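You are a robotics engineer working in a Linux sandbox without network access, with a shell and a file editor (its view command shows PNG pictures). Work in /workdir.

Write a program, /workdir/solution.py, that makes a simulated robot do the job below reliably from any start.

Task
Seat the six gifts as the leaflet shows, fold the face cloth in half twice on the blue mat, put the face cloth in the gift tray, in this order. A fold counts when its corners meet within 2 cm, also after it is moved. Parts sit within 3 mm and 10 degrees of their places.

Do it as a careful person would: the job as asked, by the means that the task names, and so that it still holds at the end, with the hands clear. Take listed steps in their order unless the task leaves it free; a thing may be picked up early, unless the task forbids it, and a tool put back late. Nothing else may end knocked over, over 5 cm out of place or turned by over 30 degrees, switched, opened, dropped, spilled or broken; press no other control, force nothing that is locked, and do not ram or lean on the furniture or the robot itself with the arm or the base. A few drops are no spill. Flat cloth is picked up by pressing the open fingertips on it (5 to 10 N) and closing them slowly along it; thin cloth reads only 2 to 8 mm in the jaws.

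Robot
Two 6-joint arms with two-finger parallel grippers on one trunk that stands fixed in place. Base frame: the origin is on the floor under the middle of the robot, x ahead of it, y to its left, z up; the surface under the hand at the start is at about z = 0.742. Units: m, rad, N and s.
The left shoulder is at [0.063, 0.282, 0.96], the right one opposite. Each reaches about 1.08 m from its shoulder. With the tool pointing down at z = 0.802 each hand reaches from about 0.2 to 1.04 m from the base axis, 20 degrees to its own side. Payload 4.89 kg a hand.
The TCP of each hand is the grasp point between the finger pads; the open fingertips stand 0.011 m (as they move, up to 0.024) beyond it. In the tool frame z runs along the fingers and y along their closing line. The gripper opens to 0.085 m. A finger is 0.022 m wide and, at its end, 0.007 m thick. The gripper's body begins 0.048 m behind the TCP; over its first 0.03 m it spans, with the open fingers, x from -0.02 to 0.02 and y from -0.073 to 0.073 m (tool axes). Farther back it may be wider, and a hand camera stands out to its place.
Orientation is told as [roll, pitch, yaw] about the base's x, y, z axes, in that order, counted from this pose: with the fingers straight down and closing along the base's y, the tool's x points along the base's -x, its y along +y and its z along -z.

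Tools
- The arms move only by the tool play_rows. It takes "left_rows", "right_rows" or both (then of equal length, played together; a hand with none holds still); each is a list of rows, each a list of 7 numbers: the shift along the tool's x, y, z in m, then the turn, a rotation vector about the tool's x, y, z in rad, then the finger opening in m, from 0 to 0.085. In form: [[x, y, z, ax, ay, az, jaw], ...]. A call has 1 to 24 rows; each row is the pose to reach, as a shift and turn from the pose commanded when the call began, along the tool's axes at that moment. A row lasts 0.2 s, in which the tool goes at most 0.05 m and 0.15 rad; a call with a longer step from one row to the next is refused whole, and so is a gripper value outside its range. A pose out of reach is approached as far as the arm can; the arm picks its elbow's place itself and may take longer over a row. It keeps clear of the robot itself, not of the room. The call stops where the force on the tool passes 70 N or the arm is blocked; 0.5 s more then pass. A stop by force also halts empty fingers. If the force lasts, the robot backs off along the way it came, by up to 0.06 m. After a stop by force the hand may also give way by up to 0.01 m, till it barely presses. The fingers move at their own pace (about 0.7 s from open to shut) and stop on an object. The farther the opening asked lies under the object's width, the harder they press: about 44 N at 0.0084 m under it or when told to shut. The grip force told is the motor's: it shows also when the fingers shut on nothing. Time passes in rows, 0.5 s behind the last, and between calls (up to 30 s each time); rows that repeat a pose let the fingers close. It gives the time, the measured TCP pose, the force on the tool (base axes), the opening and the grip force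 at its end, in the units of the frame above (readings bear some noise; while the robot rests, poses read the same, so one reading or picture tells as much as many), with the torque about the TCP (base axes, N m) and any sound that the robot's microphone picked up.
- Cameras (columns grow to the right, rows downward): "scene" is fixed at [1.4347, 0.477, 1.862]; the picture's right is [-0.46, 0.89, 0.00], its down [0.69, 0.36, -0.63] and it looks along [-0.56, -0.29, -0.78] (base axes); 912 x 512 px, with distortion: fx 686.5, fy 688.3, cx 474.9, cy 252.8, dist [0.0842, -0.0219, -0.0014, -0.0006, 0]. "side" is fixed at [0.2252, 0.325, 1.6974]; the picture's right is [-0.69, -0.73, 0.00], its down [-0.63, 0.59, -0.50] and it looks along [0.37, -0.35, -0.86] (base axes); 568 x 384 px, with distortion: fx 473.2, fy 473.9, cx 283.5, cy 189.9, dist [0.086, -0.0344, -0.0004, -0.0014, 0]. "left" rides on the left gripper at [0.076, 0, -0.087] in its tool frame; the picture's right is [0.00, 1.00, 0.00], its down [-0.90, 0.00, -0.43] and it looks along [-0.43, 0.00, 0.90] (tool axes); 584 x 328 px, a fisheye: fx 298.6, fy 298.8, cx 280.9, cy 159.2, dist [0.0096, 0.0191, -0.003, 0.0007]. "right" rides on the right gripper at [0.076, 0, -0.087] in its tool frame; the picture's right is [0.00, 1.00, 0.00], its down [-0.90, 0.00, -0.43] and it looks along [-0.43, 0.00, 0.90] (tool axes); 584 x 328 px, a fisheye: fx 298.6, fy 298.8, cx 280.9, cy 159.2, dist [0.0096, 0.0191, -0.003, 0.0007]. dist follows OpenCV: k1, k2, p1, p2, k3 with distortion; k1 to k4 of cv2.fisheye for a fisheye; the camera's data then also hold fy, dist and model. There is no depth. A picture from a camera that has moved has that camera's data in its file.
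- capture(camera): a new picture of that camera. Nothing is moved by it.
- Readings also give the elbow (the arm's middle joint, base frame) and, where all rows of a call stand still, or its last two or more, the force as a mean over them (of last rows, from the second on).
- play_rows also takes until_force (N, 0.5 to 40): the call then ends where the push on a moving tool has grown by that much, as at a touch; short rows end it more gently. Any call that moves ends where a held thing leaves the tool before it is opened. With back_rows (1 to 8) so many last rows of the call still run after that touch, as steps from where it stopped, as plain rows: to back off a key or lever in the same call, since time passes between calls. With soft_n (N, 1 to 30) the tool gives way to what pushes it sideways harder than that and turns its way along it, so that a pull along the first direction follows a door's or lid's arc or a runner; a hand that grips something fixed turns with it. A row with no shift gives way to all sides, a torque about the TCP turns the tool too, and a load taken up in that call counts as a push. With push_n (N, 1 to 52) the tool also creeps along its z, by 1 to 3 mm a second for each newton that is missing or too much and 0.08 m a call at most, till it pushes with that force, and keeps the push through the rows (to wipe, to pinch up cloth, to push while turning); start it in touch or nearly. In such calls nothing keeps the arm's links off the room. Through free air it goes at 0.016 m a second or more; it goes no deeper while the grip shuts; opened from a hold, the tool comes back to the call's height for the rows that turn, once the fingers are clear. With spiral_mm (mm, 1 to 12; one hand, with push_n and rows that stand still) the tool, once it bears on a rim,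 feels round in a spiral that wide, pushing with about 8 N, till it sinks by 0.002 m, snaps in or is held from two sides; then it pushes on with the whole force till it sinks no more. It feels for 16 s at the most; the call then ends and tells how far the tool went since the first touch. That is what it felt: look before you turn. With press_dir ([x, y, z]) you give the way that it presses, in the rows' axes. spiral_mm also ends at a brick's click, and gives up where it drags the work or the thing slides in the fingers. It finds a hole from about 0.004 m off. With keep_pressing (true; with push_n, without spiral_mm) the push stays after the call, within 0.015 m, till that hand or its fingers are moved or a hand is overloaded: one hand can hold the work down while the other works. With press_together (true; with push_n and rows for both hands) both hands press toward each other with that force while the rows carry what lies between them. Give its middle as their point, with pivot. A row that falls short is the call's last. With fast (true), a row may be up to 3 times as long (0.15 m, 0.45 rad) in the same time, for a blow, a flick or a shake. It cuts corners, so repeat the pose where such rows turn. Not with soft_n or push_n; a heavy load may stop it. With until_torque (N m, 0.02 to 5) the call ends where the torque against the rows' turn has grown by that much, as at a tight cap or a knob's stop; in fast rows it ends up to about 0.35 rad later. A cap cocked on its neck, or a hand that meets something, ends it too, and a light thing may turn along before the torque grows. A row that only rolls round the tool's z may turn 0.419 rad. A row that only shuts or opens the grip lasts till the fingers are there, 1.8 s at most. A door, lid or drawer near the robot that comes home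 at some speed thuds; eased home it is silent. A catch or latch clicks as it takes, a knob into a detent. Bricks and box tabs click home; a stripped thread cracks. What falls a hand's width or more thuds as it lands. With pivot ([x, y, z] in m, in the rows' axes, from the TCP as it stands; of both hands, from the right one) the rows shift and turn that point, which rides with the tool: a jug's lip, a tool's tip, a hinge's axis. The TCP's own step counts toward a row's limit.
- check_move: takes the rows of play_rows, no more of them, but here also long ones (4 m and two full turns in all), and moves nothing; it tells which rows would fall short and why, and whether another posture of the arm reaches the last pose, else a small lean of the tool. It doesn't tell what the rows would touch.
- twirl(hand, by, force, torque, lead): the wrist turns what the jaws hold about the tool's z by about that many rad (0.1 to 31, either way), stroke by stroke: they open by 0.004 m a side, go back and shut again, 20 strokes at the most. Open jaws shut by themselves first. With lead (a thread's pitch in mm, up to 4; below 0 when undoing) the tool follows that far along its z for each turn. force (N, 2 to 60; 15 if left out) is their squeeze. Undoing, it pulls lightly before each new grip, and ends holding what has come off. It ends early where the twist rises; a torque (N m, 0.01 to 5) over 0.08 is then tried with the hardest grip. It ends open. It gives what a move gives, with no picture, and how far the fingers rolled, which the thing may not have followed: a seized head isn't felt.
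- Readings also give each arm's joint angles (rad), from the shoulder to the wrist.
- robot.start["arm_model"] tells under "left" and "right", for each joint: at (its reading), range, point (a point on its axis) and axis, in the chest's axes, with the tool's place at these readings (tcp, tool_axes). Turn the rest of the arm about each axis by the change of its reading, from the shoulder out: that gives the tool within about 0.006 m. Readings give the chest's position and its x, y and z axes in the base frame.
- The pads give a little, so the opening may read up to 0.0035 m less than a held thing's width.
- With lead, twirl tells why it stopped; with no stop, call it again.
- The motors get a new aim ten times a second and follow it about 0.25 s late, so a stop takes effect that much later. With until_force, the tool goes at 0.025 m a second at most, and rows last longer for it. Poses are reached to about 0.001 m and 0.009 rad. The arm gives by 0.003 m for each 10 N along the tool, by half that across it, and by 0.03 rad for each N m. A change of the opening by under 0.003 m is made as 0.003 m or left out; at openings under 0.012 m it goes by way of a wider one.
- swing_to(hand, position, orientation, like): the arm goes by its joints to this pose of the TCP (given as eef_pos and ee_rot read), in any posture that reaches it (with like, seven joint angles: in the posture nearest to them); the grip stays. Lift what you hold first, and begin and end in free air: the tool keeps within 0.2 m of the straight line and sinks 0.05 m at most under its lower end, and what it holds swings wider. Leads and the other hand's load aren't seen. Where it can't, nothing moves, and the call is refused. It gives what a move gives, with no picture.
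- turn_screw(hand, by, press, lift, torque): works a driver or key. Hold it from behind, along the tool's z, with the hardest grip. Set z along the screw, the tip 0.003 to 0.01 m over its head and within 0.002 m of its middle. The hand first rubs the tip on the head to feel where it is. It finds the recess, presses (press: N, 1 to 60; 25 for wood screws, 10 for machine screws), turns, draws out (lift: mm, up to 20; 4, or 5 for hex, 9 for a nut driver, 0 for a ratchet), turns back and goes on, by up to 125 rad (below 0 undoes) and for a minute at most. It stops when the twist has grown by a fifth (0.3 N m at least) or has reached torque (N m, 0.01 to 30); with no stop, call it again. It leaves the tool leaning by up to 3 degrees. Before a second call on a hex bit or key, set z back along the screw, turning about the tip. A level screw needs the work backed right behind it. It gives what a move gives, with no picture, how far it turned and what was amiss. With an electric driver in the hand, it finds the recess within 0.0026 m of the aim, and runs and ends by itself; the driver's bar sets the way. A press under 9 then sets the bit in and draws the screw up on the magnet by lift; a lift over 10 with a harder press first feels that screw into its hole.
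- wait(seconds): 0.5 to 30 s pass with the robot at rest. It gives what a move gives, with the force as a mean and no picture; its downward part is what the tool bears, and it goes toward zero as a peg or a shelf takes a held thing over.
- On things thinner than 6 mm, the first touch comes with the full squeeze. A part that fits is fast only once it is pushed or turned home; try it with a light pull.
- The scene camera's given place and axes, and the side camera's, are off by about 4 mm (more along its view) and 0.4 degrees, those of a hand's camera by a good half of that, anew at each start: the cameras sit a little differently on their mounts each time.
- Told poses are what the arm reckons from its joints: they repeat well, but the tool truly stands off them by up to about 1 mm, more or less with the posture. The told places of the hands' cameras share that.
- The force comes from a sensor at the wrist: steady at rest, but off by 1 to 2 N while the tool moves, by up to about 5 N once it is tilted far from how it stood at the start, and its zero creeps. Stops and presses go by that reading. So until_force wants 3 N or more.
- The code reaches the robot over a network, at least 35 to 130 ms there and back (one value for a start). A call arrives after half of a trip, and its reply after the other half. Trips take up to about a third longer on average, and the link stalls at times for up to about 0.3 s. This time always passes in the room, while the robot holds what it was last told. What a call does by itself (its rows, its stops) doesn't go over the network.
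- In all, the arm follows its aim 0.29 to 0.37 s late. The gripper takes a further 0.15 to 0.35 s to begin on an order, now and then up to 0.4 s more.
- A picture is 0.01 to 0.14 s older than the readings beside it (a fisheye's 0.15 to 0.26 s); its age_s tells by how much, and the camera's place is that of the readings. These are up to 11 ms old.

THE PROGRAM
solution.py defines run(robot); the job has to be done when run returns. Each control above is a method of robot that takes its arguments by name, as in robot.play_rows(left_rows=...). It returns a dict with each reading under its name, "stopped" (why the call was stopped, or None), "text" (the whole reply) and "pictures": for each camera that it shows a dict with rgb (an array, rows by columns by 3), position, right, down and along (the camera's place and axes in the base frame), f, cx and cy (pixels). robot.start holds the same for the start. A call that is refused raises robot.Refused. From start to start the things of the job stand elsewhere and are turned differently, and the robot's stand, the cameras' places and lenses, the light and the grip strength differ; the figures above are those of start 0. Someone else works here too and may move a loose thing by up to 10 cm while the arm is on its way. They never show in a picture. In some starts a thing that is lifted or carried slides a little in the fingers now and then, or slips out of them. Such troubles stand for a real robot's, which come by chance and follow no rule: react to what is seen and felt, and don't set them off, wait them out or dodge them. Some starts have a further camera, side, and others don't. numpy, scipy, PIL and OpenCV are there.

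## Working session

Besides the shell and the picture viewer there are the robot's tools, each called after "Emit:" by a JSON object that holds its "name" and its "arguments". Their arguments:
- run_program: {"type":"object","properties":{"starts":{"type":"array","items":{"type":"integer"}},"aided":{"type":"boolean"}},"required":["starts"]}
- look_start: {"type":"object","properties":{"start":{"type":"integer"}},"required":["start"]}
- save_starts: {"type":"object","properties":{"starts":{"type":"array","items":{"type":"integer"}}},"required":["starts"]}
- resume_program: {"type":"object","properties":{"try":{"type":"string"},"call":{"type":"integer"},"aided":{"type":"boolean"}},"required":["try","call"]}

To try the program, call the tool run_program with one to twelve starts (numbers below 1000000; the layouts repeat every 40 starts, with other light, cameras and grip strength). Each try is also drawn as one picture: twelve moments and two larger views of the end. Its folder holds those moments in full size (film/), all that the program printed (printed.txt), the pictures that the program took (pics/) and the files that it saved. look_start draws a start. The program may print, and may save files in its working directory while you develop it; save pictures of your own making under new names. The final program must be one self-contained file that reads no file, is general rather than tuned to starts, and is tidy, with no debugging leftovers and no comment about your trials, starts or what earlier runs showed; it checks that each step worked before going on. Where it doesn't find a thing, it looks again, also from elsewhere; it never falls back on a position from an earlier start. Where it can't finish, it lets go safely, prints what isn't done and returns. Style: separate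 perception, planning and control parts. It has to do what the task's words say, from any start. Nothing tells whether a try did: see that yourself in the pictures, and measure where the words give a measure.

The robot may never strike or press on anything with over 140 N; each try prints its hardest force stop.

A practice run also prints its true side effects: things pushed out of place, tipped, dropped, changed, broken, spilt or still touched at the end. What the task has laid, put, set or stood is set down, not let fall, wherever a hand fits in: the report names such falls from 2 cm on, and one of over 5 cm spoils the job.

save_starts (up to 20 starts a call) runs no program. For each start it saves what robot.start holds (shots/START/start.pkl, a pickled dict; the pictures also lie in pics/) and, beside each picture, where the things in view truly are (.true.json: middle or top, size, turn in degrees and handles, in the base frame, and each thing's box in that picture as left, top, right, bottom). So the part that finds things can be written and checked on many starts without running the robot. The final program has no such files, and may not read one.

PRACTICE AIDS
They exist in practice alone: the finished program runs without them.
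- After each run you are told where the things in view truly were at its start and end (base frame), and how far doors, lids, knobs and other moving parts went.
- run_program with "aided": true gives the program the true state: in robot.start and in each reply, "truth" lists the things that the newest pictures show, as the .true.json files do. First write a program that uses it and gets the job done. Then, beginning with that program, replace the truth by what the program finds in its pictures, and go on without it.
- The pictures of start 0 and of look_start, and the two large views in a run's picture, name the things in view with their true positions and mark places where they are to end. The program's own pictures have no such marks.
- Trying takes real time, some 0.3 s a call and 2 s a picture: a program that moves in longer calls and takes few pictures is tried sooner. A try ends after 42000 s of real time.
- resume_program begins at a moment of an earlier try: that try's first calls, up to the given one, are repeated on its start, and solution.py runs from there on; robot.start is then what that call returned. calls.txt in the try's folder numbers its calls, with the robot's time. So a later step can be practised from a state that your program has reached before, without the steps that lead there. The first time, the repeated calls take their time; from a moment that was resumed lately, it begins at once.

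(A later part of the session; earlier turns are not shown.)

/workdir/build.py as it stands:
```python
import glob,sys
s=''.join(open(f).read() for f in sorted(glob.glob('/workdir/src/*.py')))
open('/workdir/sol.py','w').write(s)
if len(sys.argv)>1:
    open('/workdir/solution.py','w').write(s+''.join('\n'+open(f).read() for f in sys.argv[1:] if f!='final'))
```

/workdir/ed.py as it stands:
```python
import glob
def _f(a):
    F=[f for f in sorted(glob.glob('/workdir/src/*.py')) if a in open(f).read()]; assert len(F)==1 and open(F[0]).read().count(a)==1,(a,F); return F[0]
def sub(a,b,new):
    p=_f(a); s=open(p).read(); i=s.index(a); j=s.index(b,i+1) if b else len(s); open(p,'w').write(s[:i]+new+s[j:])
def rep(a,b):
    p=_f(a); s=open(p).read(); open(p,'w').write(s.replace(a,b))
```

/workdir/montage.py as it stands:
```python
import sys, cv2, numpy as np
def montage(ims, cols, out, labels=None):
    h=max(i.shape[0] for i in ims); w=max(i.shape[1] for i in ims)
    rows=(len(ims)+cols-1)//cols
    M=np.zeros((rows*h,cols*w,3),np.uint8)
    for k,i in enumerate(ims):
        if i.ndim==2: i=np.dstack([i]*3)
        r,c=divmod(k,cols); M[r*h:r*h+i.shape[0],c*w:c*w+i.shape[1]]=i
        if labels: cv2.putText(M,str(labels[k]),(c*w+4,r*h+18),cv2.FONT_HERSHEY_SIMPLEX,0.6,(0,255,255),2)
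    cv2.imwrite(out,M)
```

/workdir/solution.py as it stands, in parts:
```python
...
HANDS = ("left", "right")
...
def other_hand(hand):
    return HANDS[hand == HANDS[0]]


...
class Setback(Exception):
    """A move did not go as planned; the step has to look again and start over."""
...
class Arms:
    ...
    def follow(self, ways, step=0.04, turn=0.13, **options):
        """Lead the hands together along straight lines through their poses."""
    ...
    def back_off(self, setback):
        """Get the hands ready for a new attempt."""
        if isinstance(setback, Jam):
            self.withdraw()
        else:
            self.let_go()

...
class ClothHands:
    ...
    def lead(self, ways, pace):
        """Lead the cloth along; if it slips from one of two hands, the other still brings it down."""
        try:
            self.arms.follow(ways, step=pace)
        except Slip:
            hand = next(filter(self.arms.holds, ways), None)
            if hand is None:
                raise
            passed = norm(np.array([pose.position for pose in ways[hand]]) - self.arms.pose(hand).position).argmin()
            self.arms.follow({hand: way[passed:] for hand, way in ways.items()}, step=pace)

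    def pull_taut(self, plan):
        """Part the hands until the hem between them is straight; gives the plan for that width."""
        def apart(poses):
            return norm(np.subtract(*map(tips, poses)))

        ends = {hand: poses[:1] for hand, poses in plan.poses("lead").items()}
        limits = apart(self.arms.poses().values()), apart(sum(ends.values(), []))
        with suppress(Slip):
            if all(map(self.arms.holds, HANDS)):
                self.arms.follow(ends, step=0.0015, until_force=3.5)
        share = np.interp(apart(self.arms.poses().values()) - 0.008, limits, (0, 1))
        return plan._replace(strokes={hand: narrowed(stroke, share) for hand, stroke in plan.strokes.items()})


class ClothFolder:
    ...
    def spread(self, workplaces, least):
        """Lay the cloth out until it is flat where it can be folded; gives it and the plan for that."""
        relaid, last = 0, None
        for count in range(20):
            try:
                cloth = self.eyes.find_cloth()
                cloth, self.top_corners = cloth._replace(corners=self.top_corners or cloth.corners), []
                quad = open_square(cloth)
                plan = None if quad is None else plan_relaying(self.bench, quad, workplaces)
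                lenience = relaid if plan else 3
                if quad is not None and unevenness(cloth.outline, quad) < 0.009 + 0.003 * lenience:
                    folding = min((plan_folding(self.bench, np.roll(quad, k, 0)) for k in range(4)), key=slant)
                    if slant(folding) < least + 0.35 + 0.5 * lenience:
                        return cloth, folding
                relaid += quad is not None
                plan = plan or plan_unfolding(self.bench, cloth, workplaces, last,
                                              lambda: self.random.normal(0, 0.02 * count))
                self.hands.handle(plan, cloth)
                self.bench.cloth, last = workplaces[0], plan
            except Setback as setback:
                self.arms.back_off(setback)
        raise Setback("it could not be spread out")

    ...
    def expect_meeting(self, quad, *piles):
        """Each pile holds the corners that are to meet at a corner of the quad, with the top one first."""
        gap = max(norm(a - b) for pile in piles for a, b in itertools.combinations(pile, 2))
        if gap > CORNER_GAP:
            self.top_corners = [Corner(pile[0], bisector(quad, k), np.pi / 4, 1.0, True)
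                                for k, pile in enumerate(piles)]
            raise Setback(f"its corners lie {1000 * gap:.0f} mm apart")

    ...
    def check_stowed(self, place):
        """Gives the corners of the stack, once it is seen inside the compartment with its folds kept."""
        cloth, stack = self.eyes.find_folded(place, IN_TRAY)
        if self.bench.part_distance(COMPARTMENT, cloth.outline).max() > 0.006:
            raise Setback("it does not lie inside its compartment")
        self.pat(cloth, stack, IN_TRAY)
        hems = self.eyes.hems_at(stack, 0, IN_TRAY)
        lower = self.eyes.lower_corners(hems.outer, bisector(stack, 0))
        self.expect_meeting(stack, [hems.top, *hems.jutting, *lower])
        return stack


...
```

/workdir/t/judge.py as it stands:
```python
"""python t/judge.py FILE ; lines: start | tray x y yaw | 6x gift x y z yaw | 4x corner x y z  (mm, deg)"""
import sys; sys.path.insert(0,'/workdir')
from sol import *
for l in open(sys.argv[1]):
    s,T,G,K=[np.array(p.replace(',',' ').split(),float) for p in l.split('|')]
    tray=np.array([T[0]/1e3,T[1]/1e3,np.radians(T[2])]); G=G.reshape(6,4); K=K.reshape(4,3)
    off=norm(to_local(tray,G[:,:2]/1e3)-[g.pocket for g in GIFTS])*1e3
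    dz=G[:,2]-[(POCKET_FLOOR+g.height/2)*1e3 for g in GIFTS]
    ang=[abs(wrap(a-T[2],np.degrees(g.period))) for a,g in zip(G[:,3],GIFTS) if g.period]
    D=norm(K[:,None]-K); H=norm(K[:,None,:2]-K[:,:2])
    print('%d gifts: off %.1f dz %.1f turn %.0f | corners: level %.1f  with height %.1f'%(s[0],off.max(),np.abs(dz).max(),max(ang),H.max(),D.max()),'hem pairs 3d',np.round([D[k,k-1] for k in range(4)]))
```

View /workdir/v/m0.png

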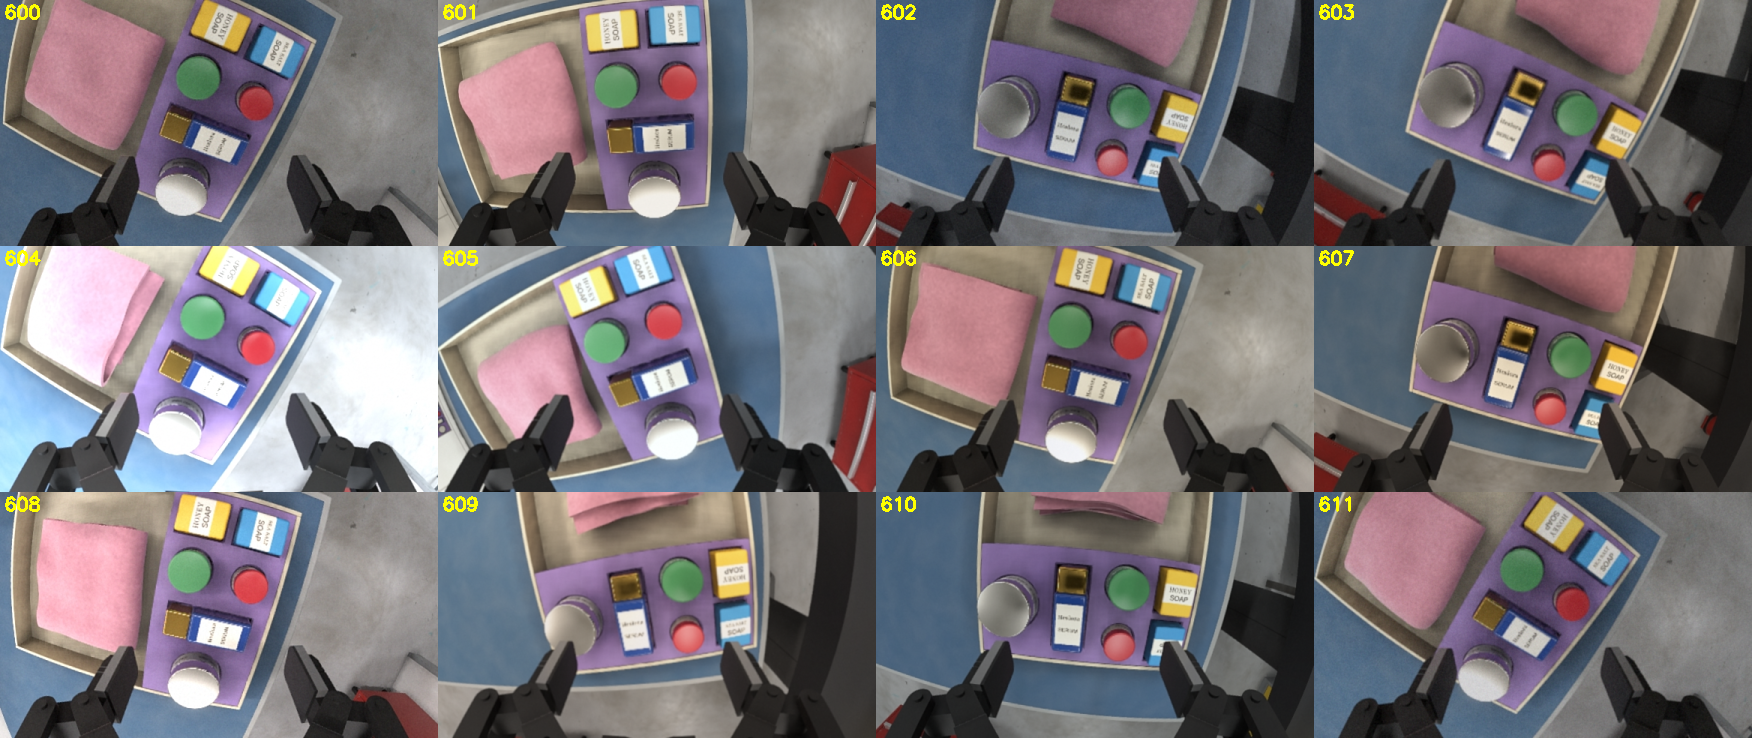

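```bash
cd /workdir && python - <<'E'
from ed import *
rep('''        """Get the hands ready for a new attempt."""
''','''        """Tell what went wrong and get the hands ready for a new attempt."""
        print(f"Setback: {setback}.")
''')
rep('''            if hand is None:
                raise
''','''            if hand is None:
                raise
            print(f"Setback: the face cloth has slipped from the {other_hand(hand)} hand.")
''')
rep('''        with suppress(Slip):
            if all(map(self.arms.holds, HANDS)):
                self.arms.follow(ends, step=0.0015, until_force=3.5)
''','''        try:
            if all(map(self.arms.holds, HANDS)):
                self.arms.follow(ends, step=0.0015, until_force=3.5)
        except Slip:
            print("Setback: the face cloth has slipped as its hem was pulled straight.")
''')
rep('raise Setback("it could not be spread out")','raise Setback("the face cloth could not be spread out")')
rep('raise Setback(f"its corners lie {1000 * gap:.0f} mm apart")','raise Setback(f"the corners of the face cloth lie {1000 * gap:.0f} mm apart")')
rep('raise Setback("it does not lie inside its compartment")','raise Setback("the face cloth does not lie inside its compartment")')
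E
python build.py && python build.py final && awk 'length>120' solution.py | wc -l; python -c "import solution" && diff solution_067.py solution.py
```

```text
0
1993c1993,1994
<         """Get the hands ready for a new attempt."""
---
>         """Tell what went wrong and get the hands ready for a new attempt."""
>         print(f"Setback: {setback}.")
2557a2559
>             print(f"Setback: the face cloth has slipped from the {other_hand(hand)} hand.")
2568c2570
<         with suppress(Slip):
---
>         try:
2570a2573,2574
>         except Slip:
>             print("Setback: the face cloth has slipped as its hem was pulled straight.")
2621c2625
<         raise Setback("it could not be spread out")
---
>         raise Setback("the face cloth could not be spread out")
2647c2651
<             raise Setback(f"its corners lie {1000 * gap:.0f} mm apart")
---
>             raise Setback(f"the corners of the face cloth lie {1000 * gap:.0f} mm apart")
2684c2688
<             raise Setback("it does not lie inside its compartment")
---
>             raise Setback("the face cloth does not lie inside its compartment")
```

Emit:
{"name": "run_program", "arguments": {"starts": [612,613,616,618,622,625,630,632,633,634,636,639]}}

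```text
start 612: the program ran to its end; ended at 1213 s after 508 calls; force stops 0; side effects: none; picture: runs/068_start612/film.png
truly, at the start (base frame, m): gift tray middle [0.441, 0.103, 0.759], turned -176.0 degrees; face cream jar middle [0.655, 0.274, 0.76], turned -22.0 degrees; serum bottle middle [0.76, -0.015, 0.754], turned -12.0 degrees; eye cream pot middle [0.484, 0.313, 0.756], turned 114.0 degrees; lip balm pot middle [0.618, 0.107, 0.756], turned 166.0 degrees; guest soap middle [0.687, -0.028, 0.754], turned 65.0 degrees; guest soap middle [0.616, 0.177, 0.754], turned -180.0 degrees; face cloth middle [0.893, 0.249, 0.771], its own corners [[0.947, 0.3, 0.745], [0.865, 0.208, 0.747], [0.814, 0.17, 0.745], [0.953, 0.222, 0.759]], 23% lying open; blue mat top [0.669, 0.142, 0.742], turned -169.0 degrees; gift tray top [0.445, 0.05, 0.746], turned -176.0 degrees; gift leaflet middle [0.672, -0.212, 0.873], turned -172.0 degrees
truly, at the end (base frame, m): gift tray middle [0.44, 0.104, 0.759], turned -176.0 degrees; face cream jar middle [0.503, 0.197, 0.784], turned -19.0 degrees; serum bottle middle [0.448, 0.193, 0.778], turned -176.0 degrees; eye cream pot middle [0.404, 0.164, 0.78], turned 119.0 degrees; lip balm pot middle [0.4, 0.215, 0.78], turned 168.0 degrees; guest soap middle [0.358, 0.161, 0.778], turned 4.0 degrees; guest soap middle [0.355, 0.211, 0.778], turned -176.0 degrees; face cloth middle [0.441, 0.056, 0.763], its own corners [[0.489, -0.002, 0.75], [0.501, -0.001, 0.749], [0.508, 0.002, 0.751], [0.498, 0.005, 0.769]], 23% lying open; blue mat top [0.669, 0.142, 0.742], turned -169.0 degrees; gift tray top [0.444, 0.051, 0.746], turned -176.0 degrees
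truly, parts that move: mailer right inner wall turns from 90 (shut) to 0 (open) degrees: 0 at the start, 0 to 0 on the way, 0 at the end; mailer right wall top turns from 90 (shut) to 0 (open) degrees: 0 at the start, 0 to 0 on the way, 0 at the end; mailer right outer wall turns from 90 (shut) to 0 (open) degrees: -0 at the start, -0 to -0 on the way, -0 at the end; mailer right back ear turns from 90 (shut) to 0 (open) degrees: 0 at the start, 0 to 0 on the way, 0 at the end; mailer right front ear turns from 90 (shut) to 0 (open) degrees: -0 at the start, -0 to -0 on the way, -0 at the end
Setback: the serum bottle is not in the fingers.
Setback: the corners of the face cloth lie 23 mm apart.
Done: the six gifts are seated, and the face cloth lies folded twice in the tray.

start 613: the program ran to its end; ended at 975 s after 409 calls; force stops 0; side effects: none; picture: runs/068_start613/film.png
truly, at the start (base frame, m): gift tray middle [0.82, 0.018, 0.759], turned -77.0 degrees; face cream jar middle [0.756, 0.305, 0.76], turned 4.0 degrees; serum bottle middle [0.896, 0.411, 0.754], turned -69.0 degrees; eye cream pot middle [0.945, 0.235, 0.756], turned 116.0 degrees; lip balm pot middle [0.844, 0.301, 0.756], turned -73.0 degrees; guest soap middle [0.82, 0.223, 0.754], turned -90.0 degrees; guest soap middle [0.71, 0.218, 0.754], turned 40.0 degrees; face cloth middle [0.679, 0.46, 0.768], its own corners [[0.635, 0.52, 0.745], [0.712, 0.424, 0.748], [0.742, 0.357, 0.745], [0.706, 0.518, 0.759]], 24% lying open; blue mat top [0.796, 0.263, 0.742], turned -78.0 degrees; gift tray top [0.872, 0.03, 0.746], turned -77.0 degrees; address label middle [0.767, 0.788, 0.815], turned -78.0 degrees; mailer right inner wall middle [0.611, 0.821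, 0.741], turned to 0.0 degrees (shut 90.0, open 0.0); label feeder middle [0.809, 0.797, 0.777], turned -78.0 degrees; mailer right wall top middle [0.603, 0.858, 0.741], turned to 0.0 degrees (shut 90.0, open 0.0)
truly, at the end (base frame, m): gift tray middle [0.82, 0.019, 0.759], turned -77.0 degrees; face cream jar middle [0.719, 0.067, 0.784], turned 17.0 degrees; serum bottle middle [0.731, 0.014, 0.778], turned -78.0 degrees; eye cream pot middle [0.766, -0.026, 0.78], turned 129.0 degrees; lip balm pot middle [0.716, -0.037, 0.78], turned -61.0 degrees; guest soap middle [0.776, -0.07, 0.778], turned -77.0 degrees; guest soap middle [0.728, -0.081, 0.778], turned 103.0 degrees; face cloth middle [0.863, 0.027, 0.763], its own corners [[0.915, 0.093, 0.749], [0.909, 0.086, 0.771], [0.906, 0.101, 0.762], [0.907, 0.102, 0.756]], 24% lying open; blue mat top [0.796, 0.263, 0.742], turned -78.0 degrees; gift tray top [0.872, 0.031, 0.746], turned -77.0 degrees
truly, parts that move: mailer right inner wall turns from 90 (shut) to 0 (open) degrees: 0 at the start, 0 to 0 on the way, 0 at the end; mailer right wall top turns from 90 (shut) to 0 (open) degrees: 0 at the start, 0 to 0 on the way, 0 at the end; mailer right outer wall turns from 90 (shut) to 0 (open) degrees: -0 at the start, -0 to -0 on the way, -0 at the end; mailer right front ear turns from 90 (shut) to 0 (open) degrees: -0 at the start, -0 to -0 on the way, -0 at the end; mailer right back ear turns from 90 (shut) to 0 (open) degrees: 0 at the start, 0 to 0 on the way, 0 at the end
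Setback: a fold went wrong.
Done: the six gifts are seated, and the face cloth lies folded twice in the tray.

start 616: the program ran to its end; ended at 774 s after 314 calls; force stops 0; side effects: none; picture: runs/068_start616/film.png
truly, at the start (base frame, m): gift tray middle [0.753, -0.268, 0.759], turned -98.0 degrees; face cream jar middle [0.968, -0.173, 0.76], turned -62.0 degrees; serum bottle middle [0.794, 0.006, 0.754], turned -81.0 degrees; eye cream pot middle [0.712, 0.093, 0.756], turned 30.0 degrees; lip balm pot middle [0.92, -0.091, 0.756], turned 13.0 degrees; guest soap middle [0.794, -0.07, 0.754], turned 10.0 degrees; guest soap middle [0.708, -0.027, 0.754], turned -44.0 degrees; face cloth middle [0.868, 0.161, 0.768], its own corners [[0.811, 0.214, 0.745], [0.907, 0.134, 0.748], [0.953, 0.082, 0.745], [0.893, 0.218, 0.766]], 24% lying open; blue mat top [0.809, -0.049, 0.742], turned -97.0 degrees; gift tray top [0.805, -0.276, 0.746], turned -98.0 degrees
truly, at the end (base frame, m): gift tray middle [0.752, -0.26, 0.759], turned -97.0 degrees; face cream jar middle [0.675, -0.18, 0.784], turned -69.0 degrees; serum bottle middle [0.668, -0.235, 0.778], turned -97.0 degrees; eye cream pot middle [0.685, -0.284, 0.78], turned 22.0 degrees; lip balm pot middle [0.636, -0.277, 0.78], turned 5.0 degrees; guest soap middle [0.68, -0.328, 0.778], turned 83.0 degrees; guest soap middle [0.63, -0.322, 0.778], turned -97.0 degrees; face cloth middle [0.796, -0.266, 0.763], its own corners [[0.861, -0.204, 0.765], [0.854, -0.216, 0.772], [0.855, -0.21, 0.749], [0.858, -0.208, 0.755]], 25% lying open; blue mat top [0.809, -0.049, 0.742], turned -97.0 degrees; gift tray top [0.805, -0.267, 0.746], turned -97.0 degrees
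truly, parts that move: mailer right inner wall turns from 90 (shut) to 0 (open) degrees: 0 at the start, 0 to 0 on the way, 0 at the end; mailer right wall top turns from 90 (shut) to 0 (open) degrees: 0 at the start, 0 to 0 on the way, 0 at the end; mailer right outer wall turns from 90 (shut) to 0 (open) degrees: -0 at the start, -0 to -0 on the way, -0 at the end; mailer right back ear turns from 90 (shut) to 0 (open) degrees: 0 at the start, 0 to 0 on the way, 0 at the end; mailer right lid wing turns from 90 (shut) to 0 (open) degrees: 0 at the start, 0 to 0 on the way, 0 at the end; mailer right front ear turns from 90 (shut) to 0 (open) degrees: -0 at the start, -0 to -0 on the way, -0 at the end
Done: the six gifts are seated, and the face cloth lies folded twice in the tray.

start 618: the program ran to its end; ended at 650 s after 261 calls; force stops 0; side effects: none; picture: runs/068_start618/film.png
truly, at the start (base frame, m): gift tray middle [0.568, -0.213, 0.759], turned -148.0 degrees; face cream jar middle [0.68, -0.029, 0.76], turned -173.0 degrees; serum bottle middle [0.772, 0.033, 0.754], turned 176.0 degrees; eye cream pot middle [0.943, -0.179, 0.756], turned 42.0 degrees; lip balm pot middle [0.713, 0.092, 0.756], turned 53.0 degrees; guest soap middle [0.661, 0.037, 0.754], turned -56.0 degrees; guest soap middle [0.837, -0.088, 0.754], turned 128.0 degrees; face cloth middle [0.963, 0.094, 0.768], its own corners [[0.992, 0.162, 0.745], [0.937, 0.051, 0.745], [0.91, -0.001, 0.745], [1.019, 0.068, 0.747]], 22% lying open; blue mat top [0.791, -0.09, 0.742], turned -145.0 degrees; gift tray top [0.596, -0.257, 0.746], turned -148.0 degrees; gift leaflet middle [0.894, -0.445, 0.873], turned -142.0 degrees
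truly, at the end (base frame, m): gift tray middle [0.572, -0.223, 0.759], turned -149.0 degrees; face cream jar middle [0.585, -0.112, 0.784], turned -172.0 degrees; serum bottle middle [0.539, -0.14, 0.778], turned -149.0 degrees; eye cream pot middle [0.512, -0.186, 0.78], turned 14.0 degrees; lip balm pot middle [0.486, -0.142, 0.78], turned 54.0 degrees; guest soap middle [0.473, -0.21, 0.778], turned 31.0 degrees; guest soap middle [0.446, -0.166, 0.778], turned -149.0 degrees; face cloth middle [0.605, -0.273, 0.762], its own corners [[0.631, -0.2, 0.767], [0.626, -0.188, 0.756], [0.62, -0.186, 0.752], [0.622, -0.202, 0.749]], 26% lying open; blue mat top [0.791, -0.09, 0.742], turned -145.0 degrees; gift tray top [0.599, -0.269, 0.746], turned -149.0 degrees
truly, parts that move: mailer right inner wall turns from 90 (shut) to 0 (open) degrees: 0 at the start, 0 to 0 on the way, 0 at the end; mailer right wall top turns from 90 (shut) to 0 (open) degrees: 0 at the start, 0 to 0 on the way, 0 at the end; mailer right outer wall turns from 90 (shut) to 0 (open) degrees: -0 at the start, -0 to -0 on the way, -0 at the end; mailer right back ear turns from 90 (shut) to 0 (open) degrees: 0 at the start, 0 to 0 on the way, 0 at the end
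Done: the six gifts are seated, and the face cloth lies folded twice in the tray.

start 622: the program ran to its end; ended at 1633 s after 673 calls; force stops 0; side effects: none; picture: runs/068_start622/film.png
truly, at the start (base frame, m): gift tray middle [0.53, 0.16, 0.759], turned -174.0 degrees; face cream jar middle [0.712, 0.023, 0.76], turned -157.0 degrees; serum bottle middle [0.761, 0.113, 0.754], turned -89.0 degrees; eye cream pot middle [0.796, 0.178, 0.756], turned -131.0 degrees; lip balm pot middle [0.787, 0.266, 0.756], turned -9.0 degrees; guest soap middle [0.723, 0.175, 0.754], turned -17.0 degrees; guest soap middle [0.69, 0.272, 0.754], turned -59.0 degrees; face cloth middle [0.998, 0.188, 0.767], its own corners [[1.053, 0.247, 0.745], [0.967, 0.157, 0.747], [0.916, 0.114, 0.745], [1.059, 0.165, 0.753]], 22% lying open; blue mat top [0.785, 0.13, 0.742], turned -172.0 degrees; gift tray top [0.536, 0.107, 0.746], turned -174.0 degrees; gift leaflet middle [0.776, -0.201, 0.873], turned -172.0 degrees
truly, at the end (base frame, m): gift tray middle [0.531, 0.16, 0.759], turned -174.0 degrees; face cream jar middle [0.59, 0.255, 0.784], turned -149.0 degrees; serum bottle middle [0.535, 0.249, 0.778], turned -173.0 degrees; eye cream pot middle [0.493, 0.219, 0.78], turned 52.0 degrees; lip balm pot middle [0.487, 0.269, 0.78], turned -1.0 degrees; guest soap middle [0.446, 0.214, 0.778], turned 6.0 degrees; guest soap middle [0.441, 0.264, 0.778], turned 7.0 degrees; face cloth middle [0.533, 0.101, 0.762], its own corners [[0.581, 0.165, 0.768], [0.589, 0.157, 0.749], [0.595, 0.162, 0.753], [0.592, 0.164, 0.758]], 26% lying open; blue mat top [0.785, 0.13, 0.742], turned -172.0 degrees; gift tray top [0.536, 0.107, 0.746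], turned -174.0 degrees
truly, parts that move: mailer right inner wall turns from 90 (shut) to 0 (open) degrees: 0 at the start, 0 to 0 on the way, 0 at the end; mailer right wall top turns from 90 (shut) to 0 (open) degrees: 0 at the start, 0 to 0 on the way, 0 at the end
Setback: stopped in row 5 (right hand): the held thing left the tool; the commanded pose is now the measured one.
Setback: stopped in row 17 (left hand): the held thing left the tool; the commanded pose is now the measured one.
Setback: stopped in row 6 (left hand): the held thing left the tool; the commanded pose is now the measured one.
Setback: stopped in row 7 (left hand): the held thing left the tool; the commanded pose is now the measured one.
Setback: the corners of the face cloth lie 27 mm apart.
Setback: stopped in row 4 (left hand): the held thing left the tool; the commanded pose is now the measured one.
Done: the six gifts are seated, and the face cloth lies folded twice in the tray.

start 625: the program ran to its end; ended at 1401 s after 571 calls; force stops 0; side effects: none; picture: runs/068_start625/film.png
truly, at the start (base frame, m): gift tray middle [0.544, -0.135, 0.759], turned -10.0 degrees; face cream jar middle [0.722, -0.134, 0.76], turned -15.0 degrees; serum bottle middle [0.87, -0.116, 0.754], turned 129.0 degrees; eye cream pot middle [0.806, -0.263, 0.756], turned 47.0 degrees; lip balm pot middle [0.739, 0.004, 0.756], turned 23.0 degrees; guest soap middle [0.876, -0.381, 0.754], turned 38.0 degrees; guest soap middle [0.707, -0.363, 0.754], turned -161.0 degrees; face cloth middle [1.012, -0.177, 0.769], its own corners [[1.08, -0.141, 0.745], [0.971, -0.2, 0.748], [0.911, -0.217, 0.745], [1.057, -0.225, 0.745]], 21% lying open; blue mat top [0.783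, -0.187, 0.742], turned 174.0 degrees; gift tray top [0.553, -0.083, 0.746], turned -10.0 degrees; gift leaflet middle [0.651, -0.512, 0.873], turned 171.0 degrees
truly, at the end (base frame, m): gift tray middle [0.54, -0.136, 0.759], turned -9.0 degrees; face cream jar middle [0.459, -0.212, 0.784], turned -24.0 degrees; serum bottle middle [0.512, -0.221, 0.778], turned -9.0 degrees; eye cream pot middle [0.562, -0.204, 0.78], turned 38.0 degrees; lip balm pot middle [0.552, -0.253, 0.78], turned 16.0 degrees; guest soap middle [0.605, -0.211, 0.778], turned -9.0 degrees; guest soap middle [0.597, -0.26, 0.778], turned 171.0 degrees; face cloth middle [0.536, -0.081, 0.763], its own corners [[0.592, -0.151, 0.759], [0.591, -0.139, 0.765], [0.578, -0.142, 0.749], [0.592, -0.148, 0.753]], 25% lying open; blue mat top [0.783, -0.187, 0.742], turned 174.0 degrees; gift tray top [0.549, -0.083, 0.746], turned -9.0 degrees
truly, parts that move: mailer right inner wall turns from 90 (shut) to 0 (open) degrees: 0 at the start, 0 to 0 on the way, 0 at the end; mailer right wall top turns from 90 (shut) to 0 (open) degrees: 0 at the start, 0 to 0 on the way, 0 at the end; mailer right lid wing turns from 90 (shut) to 0 (open) degrees: 0 at the start, 0 to 0 on the way, 0 at the end; mailer right back ear turns from 90 (shut) to 0 (open) degrees: 0 at the start, 0 to 0 on the way, 0 at the end; mailer right outer wall turns from 90 (shut) to 0 (open) degrees: -0 at the start, -0 to -0 on the way, -0 at the end
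Setback: the corners of the face cloth lie 19 mm apart.
Setback: a hand fell short.
Setback: the corners of the face cloth lie 18 mm apart.
Done: the six gifts are seated, and the face cloth lies folded twice in the tray.

start 630: the program ran to its end; ended at 772 s after 331 calls; force stops 0; side effects: none; picture: runs/068_start630/film.png
truly, at the start (base frame, m): gift tray middle [0.388, 0.098, 0.759], turned 15.0 degrees; face cream jar middle [0.818, 0.036, 0.76], turned 11.0 degrees; serum bottle middle [0.618, 0.134, 0.754], turned 124.0 degrees; eye cream pot middle [0.644, -0.12, 0.756], turned -34.0 degrees; lip balm pot middle [0.642, -0.053, 0.756], turned 12.0 degrees; guest soap middle [0.573, 0.014, 0.754], turned -149.0 degrees; guest soap middle [0.566, 0.247, 0.754], turned 101.0 degrees; face cloth middle [0.869, 0.13, 0.768], its own corners [[0.944, 0.157, 0.745], [0.829, 0.108, 0.747], [0.752, 0.088, 0.745], [0.92, 0.099, 0.769]], 24% lying open; blue mat top [0.632, 0.065, 0.742], turned -175.0 degrees; gift tray top [0.375, 0.149, 0.746], turned 15.0 degrees; gift leaflet middle [0.577, -0.276, 0.873], turned -173.0 degrees; boxed perfume middle [0.836, -0.51, 0.925], turned 102.0 degrees; boxed perfume middle [0.91, -0.502, 0.925], turned 99.0 degrees
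truly, at the end (base frame, m): gift tray middle [0.388, 0.098, 0.759], turned 15.0 degrees; face cream jar middle [0.342, -0.005, 0.784], turned 25.0 degrees; serum bottle middle [0.395, 0.009, 0.778], turned 15.0 degrees; eye cream pot middle [0.434, 0.045, 0.78], turned -15.0 degrees; lip balm pot middle [0.447, -0.005, 0.78], turned 27.0 degrees; guest soap middle [0.479, 0.056, 0.778], turned -165.0 degrees; guest soap middle [0.491, 0.008, 0.778], turned 15.0 degrees; face cloth middle [0.381, 0.147, 0.761], its own corners [[0.428, 0.208, 0.768], [0.425, 0.224, 0.759], [0.421, 0.224, 0.753], [0.416, 0.216, 0.749]], 27% lying open; blue mat top [0.632, 0.065, 0.742], turned -175.0 degrees; gift tray top [0.374, 0.149, 0.746], turned 15.0 degrees; gift leaflet middle [0.577, -0.276, 0.873], turned -173.0 degrees
truly, parts that move: mailer right inner wall turns from 90 (shut) to 0 (open) degrees: 0 at the start, 0 to 0 on the way, 0 at the end; mailer right wall top turns from 90 (shut) to 0 (open) degrees: 0 at the start, 0 to 0 on the way, 0 at the end; mailer right outer wall turns from 90 (shut) to 0 (open) degrees: -0 at the start, -0 to -0 on the way, -0 at the end; mailer right front ear turns from 90 (shut) to 0 (open) degrees: -0 at the start, -0 to -0 on the way, -0 at the end; mailer right back ear turns from 90 (shut) to 0 (open) degrees: 0 at the start, 0 to 0 on the way, 0 at the end
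Setback: the honey soap is not in the fingers.
Done: the six gifts are seated, and the face cloth lies folded twice in the tray.

start 632: the program ran to its end; ended at 1330 s after 550 calls; force stops 0; side effects: none; picture: runs/068_start632/film.png
truly, at the start (base frame, m): gift tray middle [0.552, -0.163, 0.759], turned -154.0 degrees; face cream jar middle [0.787, -0.01, 0.76], turned -175.0 degrees; serum bottle middle [0.627, 0.111, 0.754], turned 29.0 degrees; eye cream pot middle [0.703, -0.02, 0.756], turned -45.0 degrees; lip balm pot middle [0.741, 0.078, 0.756], turned -2.0 degrees; guest soap middle [0.808, -0.117, 0.754], turned 109.0 degrees; guest soap middle [0.445, 0.013, 0.754], turned -174.0 degrees; face cloth middle [0.839, 0.197, 0.769], its own corners [[0.877, 0.262, 0.745], [0.823, 0.159, 0.748], [0.771, 0.098, 0.745], [0.895, 0.195, 0.764]], 23% lying open; blue mat top [0.722, 0.006, 0.742], turned -144.0 degrees; gift tray top [0.575, -0.211, 0.746], turned -154.0 degrees; gift leaflet middle [0.841, -0.347, 0.873], turned -147.0 degrees
truly, at the end (base frame, m): gift tray middle [0.55, -0.161, 0.759], turned -159.0 degrees; face cream jar middle [0.582, -0.053, 0.784], turned -176.0 degrees; serum bottle middle [0.532, -0.073, 0.778], turned -159.0 degrees; eye cream pot middle [0.498, -0.113, 0.78], turned -22.0 degrees; lip balm pot middle [0.479, -0.066, 0.78], turned -7.0 degrees; guest soap middle [0.455, -0.13, 0.778], turned 21.0 degrees; guest soap middle [0.438, -0.083, 0.778], turned -159.0 degrees; face cloth middle [0.556, -0.212, 0.762], its own corners [[0.604, -0.133, 0.76], [0.601, -0.14, 0.754], [0.598, -0.149, 0.749], [0.601, -0.148, 0.77]], 25% lying open; blue mat top [0.722, 0.006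, 0.742], turned -144.0 degrees; gift tray top [0.569, -0.21, 0.746], turned -159.0 degrees
truly, parts that move: mailer right inner wall turns from 90 (shut) to 0 (open) degrees: 0 at the start, 0 to 0 on the way, 0 at the end; mailer right wall top turns from 90 (shut) to 0 (open) degrees: 0 at the start, 0 to 0 on the way, 0 at the end; mailer right outer wall turns from 90 (shut) to 0 (open) degrees: -0 at the start, -0 to -0 on the way, -0 at the end; mailer right front ear turns from 90 (shut) to 0 (open) degrees: -0 at the start, -0 to -0 on the way, -0 at the end; mailer right back ear turns from 90 (shut) to 0 (open) degrees: 0 at the start, 0 to 0 on the way, 0 at the end
Setback: the face cream jar is not in the fingers.
Setback: stopped in row 5 (right hand): the held thing left the tool; the commanded pose is now the measured one.
Setback: the corners of the face cloth lie 21 mm apart.
Done: the six gifts are seated, and the face cloth lies folded twice in the tray.

start 633: the program ran to its end; ended at 671 s after 275 calls; force stops 0; side effects: none; picture: runs/068_start633/film.png
truly, at the start (base frame, m): gift tray middle [0.477, -0.1, 0.759], turned -144.0 degrees; face cream jar middle [0.634, 0.123, 0.76], turned -56.0 degrees; serum bottle middle [0.708, 0.015, 0.754], turned 42.0 degrees; eye cream pot middle [0.734, -0.099, 0.756], turned -77.0 degrees; lip balm pot middle [0.819, -0.155, 0.756], turned 5.0 degrees; guest soap middle [0.8, -0.061, 0.754], turned -172.0 degrees; guest soap middle [0.597, -0.003, 0.754], turned 63.0 degrees; face cloth middle [0.896, 0.166, 0.766], its own corners [[0.945, 0.216, 0.745], [0.873, 0.127, 0.749], [0.812, 0.076, 0.745], [0.957, 0.143, 0.774]], 25% lying open; blue mat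 top [0.714, -0.01, 0.742], turned -145.0 degrees; gift tray top [0.508, -0.143, 0.746], turned -144.0 degrees; gift leaflet middle [0.84, -0.331, 0.873], turned -146.0 degrees
truly, at the end (base frame, m): gift tray middle [0.481, -0.096, 0.759], turned -145.0 degrees; face cream jar middle [0.487, 0.015, 0.784], turned -81.0 degrees; serum bottle middle [0.443, -0.015, 0.778], turned -145.0 degrees; eye cream pot middle [0.419, -0.062, 0.78], turned -99.0 degrees; lip balm pot middle [0.391, -0.02, 0.78], turned -22.0 degrees; guest soap middle [0.382, -0.088, 0.778], turned -145.0 degrees; guest soap middle [0.354, -0.047, 0.778], turned 35.0 degrees; face cloth middle [0.509, -0.137, 0.76], its own corners [[0.587, -0.16, 0.749], [0.593, -0.162, 0.756], [0.595, -0.156, 0.759], [0.584, -0.147, 0.77]], 25% lying open; blue mat top [0.714, -0.01, 0.742], turned -145.0 degrees; gift tray top [0.511, -0.14, 0.746], turned -145.0 degrees
truly, parts that move: mailer right inner wall turns from 90 (shut) to 0 (open) degrees: 0 at the start, 0 to 0 on the way, 0 at the end; mailer right wall top turns from 90 (shut) to 0 (open) degrees: 0 at the start, 0 to 0 on the way, 0 at the end; mailer right outer wall turns from 90 (shut) to 0 (open) degrees: -0 at the start, -0 to -0 on the way, -0 at the end; mailer right back ear turns from 90 (shut) to 0 (open) degrees: 0 at the start, 0 to 0 on the way, 0 at the end
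Done: the six gifts are seated, and the face cloth lies folded twice in the tray.

start 634: the program ran to its end; ended at 699 s after 301 calls; force stops 0; side effects: none; picture: runs/068_start634/film.png
truly, at the start (base frame, m): gift tray middle [0.462, -0.065, 0.759], turned -173.0 degrees; face cream jar middle [0.542, -0.305, 0.76], turned -6.0 degrees; serum bottle middle [0.787, -0.038, 0.754], turned -7.0 degrees; eye cream pot middle [0.681, -0.084, 0.756], turned -19.0 degrees; lip balm pot middle [0.689, -0.019, 0.756], turned -168.0 degrees; guest soap middle [0.753, -0.185, 0.754], turned 15.0 degrees; guest soap middle [0.647, 0.05, 0.754], turned 25.0 degrees; face cloth middle [0.924, -0.044, 0.768], its own corners [[0.985, 0.009, 0.745], [0.892, -0.073, 0.746], [0.836, -0.112, 0.745], [0.984, -0.079, 0.751]], 23% lying open; blue mat top [0.702, -0.117, 0.742], turned -177.0 degrees; gift tray top [0.469, -0.118, 0.746], turned -173.0 degrees; gift leaflet middle [0.698, -0.446, 0.873], turned -177.0 degrees
truly, at the end (base frame, m): gift tray middle [0.463, -0.065, 0.759], turned -173.0 degrees; face cream jar middle [0.521, 0.031, 0.784], turned -29.0 degrees; serum bottle middle [0.467, 0.025, 0.778], turned -173.0 degrees; eye cream pot middle [0.424, -0.006, 0.78], turned -13.0 degrees; lip balm pot middle [0.417, 0.045, 0.78], turned -161.0 degrees; guest soap middle [0.378, -0.012, 0.778], turned 7.0 degrees; guest soap middle [0.372, 0.038, 0.778], turned 7.0 degrees; face cloth middle [0.458, -0.125, 0.763], its own corners [[0.503, -0.058, 0.749], [0.506, -0.063, 0.767], [0.501, -0.049, 0.759], [0.507, -0.057, 0.756]], 25% lying open; blue mat top [0.702, -0.117, 0.742], turned -177.0 degrees; gift tray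 top [0.469, -0.117, 0.746], turned -173.0 degrees
truly, parts that move: mailer right inner wall turns from 90 (shut) to 0 (open) degrees: 0 at the start, 0 to 0 on the way, 0 at the end; mailer right wall top turns from 90 (shut) to 0 (open) degrees: 0 at the start, 0 to 0 on the way, 0 at the end; mailer right back ear turns from 90 (shut) to 0 (open) degrees: 0 at the start, 0 to 0 on the way, 0 at the end; mailer right lid wing turns from 90 (shut) to 0 (open) degrees: 0 at the start, 0 to 0 on the way, 0 at the end
Done: the six gifts are seated, and the face cloth lies folded twice in the tray.

start 636: the program ran to its end; ended at 625 s after 265 calls; force stops 0; side effects: none; picture: runs/068_start636/film.png
truly, at the start (base frame, m): gift tray middle [0.424, -0.084, 0.759], turned 168.0 degrees; face cream jar middle [0.765, -0.281, 0.76], turned 60.0 degrees; serum bottle middle [0.687, -0.024, 0.754], turned 165.0 degrees; eye cream pot middle [0.648, -0.269, 0.756], turned -43.0 degrees; lip balm pot middle [0.653, -0.163, 0.756], turned -85.0 degrees; guest soap middle [0.581, -0.246, 0.754], turned -144.0 degrees; guest soap middle [0.654, 0.065, 0.754], turned -29.0 degrees; face cloth middle [0.891, -0.08, 0.764], its own corners [[0.967, -0.092, 0.745], [0.845, -0.086, 0.747], [0.764, -0.074, 0.745], [0.922, -0.125, 0.777]], 27% lying open; blue mat top [0.648, -0.122, 0.742], turned 168.0 degrees; gift tray top [0.413, -0.136, 0.746], turned 168.0 degrees; gift leaflet middle [0.507, -0.436, 0.873], turned 171.0 degrees
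truly, at the end (base frame, m): gift tray middle [0.42, -0.083, 0.759], turned 167.0 degrees; face cream jar middle [0.507, -0.012, 0.784], turned 47.0 degrees; serum bottle middle [0.454, 0.0, 0.778], turned 167.0 degrees; eye cream pot middle [0.404, -0.014, 0.78], turned -56.0 degrees; lip balm pot middle [0.415, 0.036, 0.78], turned -95.0 degrees; guest soap middle [0.359, -0.004, 0.778], turned 167.0 degrees; guest soap middle [0.37, 0.045, 0.778], turned -13.0 degrees; face cloth middle [0.409, -0.134, 0.76], its own corners [[0.458, -0.206, 0.752], [0.454, -0.196, 0.749], [0.465, -0.191, 0.765], [0.458, -0.206, 0.758]], 26% lying open; blue mat top [0.648, -0.122, 0.742], turned 168.0 degrees; gift tray top [0.408, -0.134, 0.746], turned 167.0 degrees; gift leaflet middle [0.507, -0.436, 0.873], turned 171.0 degrees
truly, parts that move: mailer right inner wall turns from 90 (shut) to 0 (open) degrees: 0 at the start, 0 to 0 on the way, 0 at the end; mailer right wall top turns from 90 (shut) to 0 (open) degrees: 0 at the start, 0 to 0 on the way, 0 at the end; mailer right back ear turns from 90 (shut) to 0 (open) degrees: 0 at the start, 0 to 0 on the way, 0 at the end
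Done: the six gifts are seated, and the face cloth lies folded twice in the tray.

start 639: the program ran to its end; ended at 776 s after 319 calls; force stops 0; side effects: none; picture: runs/068_start639/film.png
truly, at the start (base frame, m): gift tray middle [0.405, 0.008, 0.759], turned -173.0 degrees; face cream jar middle [0.609, -0.001, 0.76], turned -178.0 degrees; serum bottle middle [0.707, 0.177, 0.754], turned 129.0 degrees; eye cream pot middle [0.65, -0.184, 0.756], turned -100.0 degrees; lip balm pot middle [0.669, 0.006, 0.756], turned 94.0 degrees; guest soap middle [0.629, 0.17, 0.754], turned 179.0 degrees; guest soap middle [0.781, -0.086, 0.754], turned -147.0 degrees; face cloth middle [0.889, 0.082, 0.768], its own corners [[0.956, 0.11, 0.745], [0.846, 0.063, 0.746], [0.781, 0.032, 0.745], [0.947, 0.051, 0.779]], 23% lying open; blue mat top [0.65, 0.013, 0.742], turned -178.0 degrees; gift tray top [0.411, -0.045, 0.746], turned -173.0 degrees; gift leaflet middle [0.636, -0.342, 0.873], turned -179.0 degrees
truly, at the end (base frame, m): gift tray middle [0.405, 0.006, 0.759], turned -174.0 degrees; face cream jar middle [0.465, 0.101, 0.784], turned -172.0 degrees; serum bottle middle [0.411, 0.095, 0.778], turned -174.0 degrees; eye cream pot middle [0.367, 0.066, 0.78], turned -93.0 degrees; lip balm pot middle [0.362, 0.117, 0.78], turned 100.0 degrees; guest soap middle [0.322, 0.061, 0.778], turned -175.0 degrees; guest soap middle [0.317, 0.111, 0.778], turned -174.0 degrees; face cloth middle [0.41, -0.042, 0.76], its own corners [[0.351, -0.11, 0.753], [0.361, -0.101, 0.749], [0.349, -0.093, 0.768], [0.35, -0.108, 0.758]], 27% lying open; blue mat top [0.65, 0.013, 0.742], turned -178.0 degrees; gift tray top [0.41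, -0.046, 0.746], turned -174.0 degrees; gift leaflet middle [0.636, -0.342, 0.873], turned -179.0 degrees
truly, parts that move: mailer right inner wall turns from 90 (shut) to 0 (open) degrees: 0 at the start, 0 to 0 on the way, 0 at the end; mailer right wall top turns from 90 (shut) to 0 (open) degrees: 0 at the start, 0 to 0 on the way, 0 at the end; mailer right outer wall turns from 90 (shut) to 0 (open) degrees: -0 at the start, -0 to -0 on the way, -0 at the end
Setback: stopped in row 5 (right hand): the held thing left the tool; the commanded pose is now the measured one.
Done: the six gifts are seated, and the face cloth lies folded twice in the tray.
```

```bash
cd /workdir && cp solution.py solution_068.py && cat > t/r068.txt <<'E'
612|440 104 -176|503 197 784 0,448 193 778 -176,404 164 780 0,400 215 780 0,358 161 778 4,355 211 778 -176|489 -2 750,501 -1 749,508 2 751,498 5 769
613|820 19 -77|719 67 784 0,731 14 778 -78,766 -26 780 0,716 -37 780 0,776 -70 778 -77,728 -81 778 103|915 93 749,909 86 771,906 101 762,907 102 756
616|752 -260 -97|675 -180 784 0,668 -235 778 -97,685 -284 780 0,636 -277 780 0,680 -328 778 83,630 -322 778 -97|861 -204 765,854 -216 772,855 -210 749,858 -208 755
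618|572 -223 -149|585 -112 784 0,539 -140 778 -149,512 -186 780 0,486 -142 780 0,473 -210 778 31,446 -166 778 -149|631 -200 767,626 -188 756,620 -186 752,622 -202 749
622|531 160 -174|590 255 784 0,535 249 778 -173,493 219 780 0,487 269 780 0,446 214 778 6,441 264 778 7|581 165 768,589 157 749,595 162 753,592 164 758
625|540 -136 -9|459 -212 784 0,512 -221 778 -9,562 -204 780 0,552 -253 780 0,605 -211 778 -9,597 -260 778 171|592 -151 759,591 -139 765,578 -142 749,592 -148 753
630|388 98 15|342 -5 784 0,395 9 778 15,434 45 780 0,447 -5 780 0,479 56 778 -165,491 8 778 15|428 208 768,425 224 759,421 224 753,416 216 749
632|550 -161 -159|582 -53 784 0,532 -73 778 -159,498 -113 780 0,479 -66 780 0,455 -130 778 21,438 -83 778 -159|604 -133 760,601 -140 754,598 -149 749,601 -148 770
633|481 -96 -145|487 15 784 0,443 -15 778 -145,419 -62 780 0,391 -20 780 0,382 -88 778 -145,354 -47 778 35|587 -160 749,593 -162 756,595 -156 759,584 -147 770
634|463 -65 -173|521 31 784 0,467 25 778 -173,424 -6 780 0,417 45 780 0,378 -12 778 7,372 38 778 7|503 -58 749,506 -63 767,501 -49 759,507 -57 756
636|420 -83 167|507 -12 784 0,454 0 778 167,404 -14 780 0,415 36 780 0,359 -4 778 167,370 45 778 -13|458 -206 752,454 -196 749,465 -191 765,458 -206 758
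639|405 6 -174|465 101 784 0,411 95 778 -174,367 66 780 0,362 117 780 0,322 61 778 -175,317 111 778 -174|351 -110 753,361 -101 749,349 -93 768,350 -108 758
E
python t/judge.py t/r068.txt; python - <<'E'
import glob,cv2
from dev import montage
ims=[];N=[]
for d in sorted(glob.glob('runs/068_*')):
    F=sorted(glob.glob(d+'/pics/*.png'),key=lambda x:int(x.split('/')[-1].split('_')[0]))
    ims.append(cv2.resize(cv2.imread(F[-3]),(438,246),interpolation=cv2.INTER_AREA)); N.append(d[-3:])
montage(ims,4,'v/m0.png',N)
E
```

```text
612 gifts: off 1.2 dz 0.5 turn 0 | corners: level 19.4  with height 22.2 hem pairs 3d [22. 12.  8. 21.]
613 gifts: off 1.6 dz 0.5 turn 1 | corners: level 16.1  with height 23.9 hem pairs 3d [14. 24. 18.  6.]
616 gifts: off 2.3 dz 0.5 turn 0 | corners: level 13.9  with height 23.8 hem pairs 3d [11. 16. 24.  7.]
618 gifts: off 1.6 dz 0.5 turn 0 | corners: level 17.8  with height 23.3 hem pairs 3d [20. 17.  7. 16.]
622 gifts: off 2.2 dz 0.5 turn 1 | corners: level 14.3  with height 22.1 hem pairs 3d [15. 22.  9.  6.]
625 gifts: off 1.9 dz 0.5 turn 0 | corners: level 16.6  with height 20.8 hem pairs 3d [ 7. 13. 21. 16.]
630 gifts: off 1.6 dz 0.5 turn 0 | corners: level 17.5  with height 23.9 hem pairs 3d [24. 19.  7. 10.]
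632 gifts: off 1.5 dz 0.5 turn 0 | corners: level 17.1  with height 21.2 hem pairs 3d [18. 10. 11. 21.]
633 gifts: off 1.8 dz 0.5 turn 0 | corners: level 17.5  with height 24.9 hem pairs 3d [25.  9.  7. 18.]
634 gifts: off 1.0 dz 0.5 turn 0 | corners: level 14.9  with height 18.9 hem pairs 3d [ 8. 19. 17. 10.]
636 gifts: off 1.0 dz 0.5 turn 0 | corners: level 16.6  with height 21.0 hem pairs 3d [ 6. 11. 20. 18.]
639 gifts: off 0.7 dz 0.5 turn 1 | corners: level 17.1  with height 23.9 hem pairs 3d [ 5. 14. 24. 18.]
```

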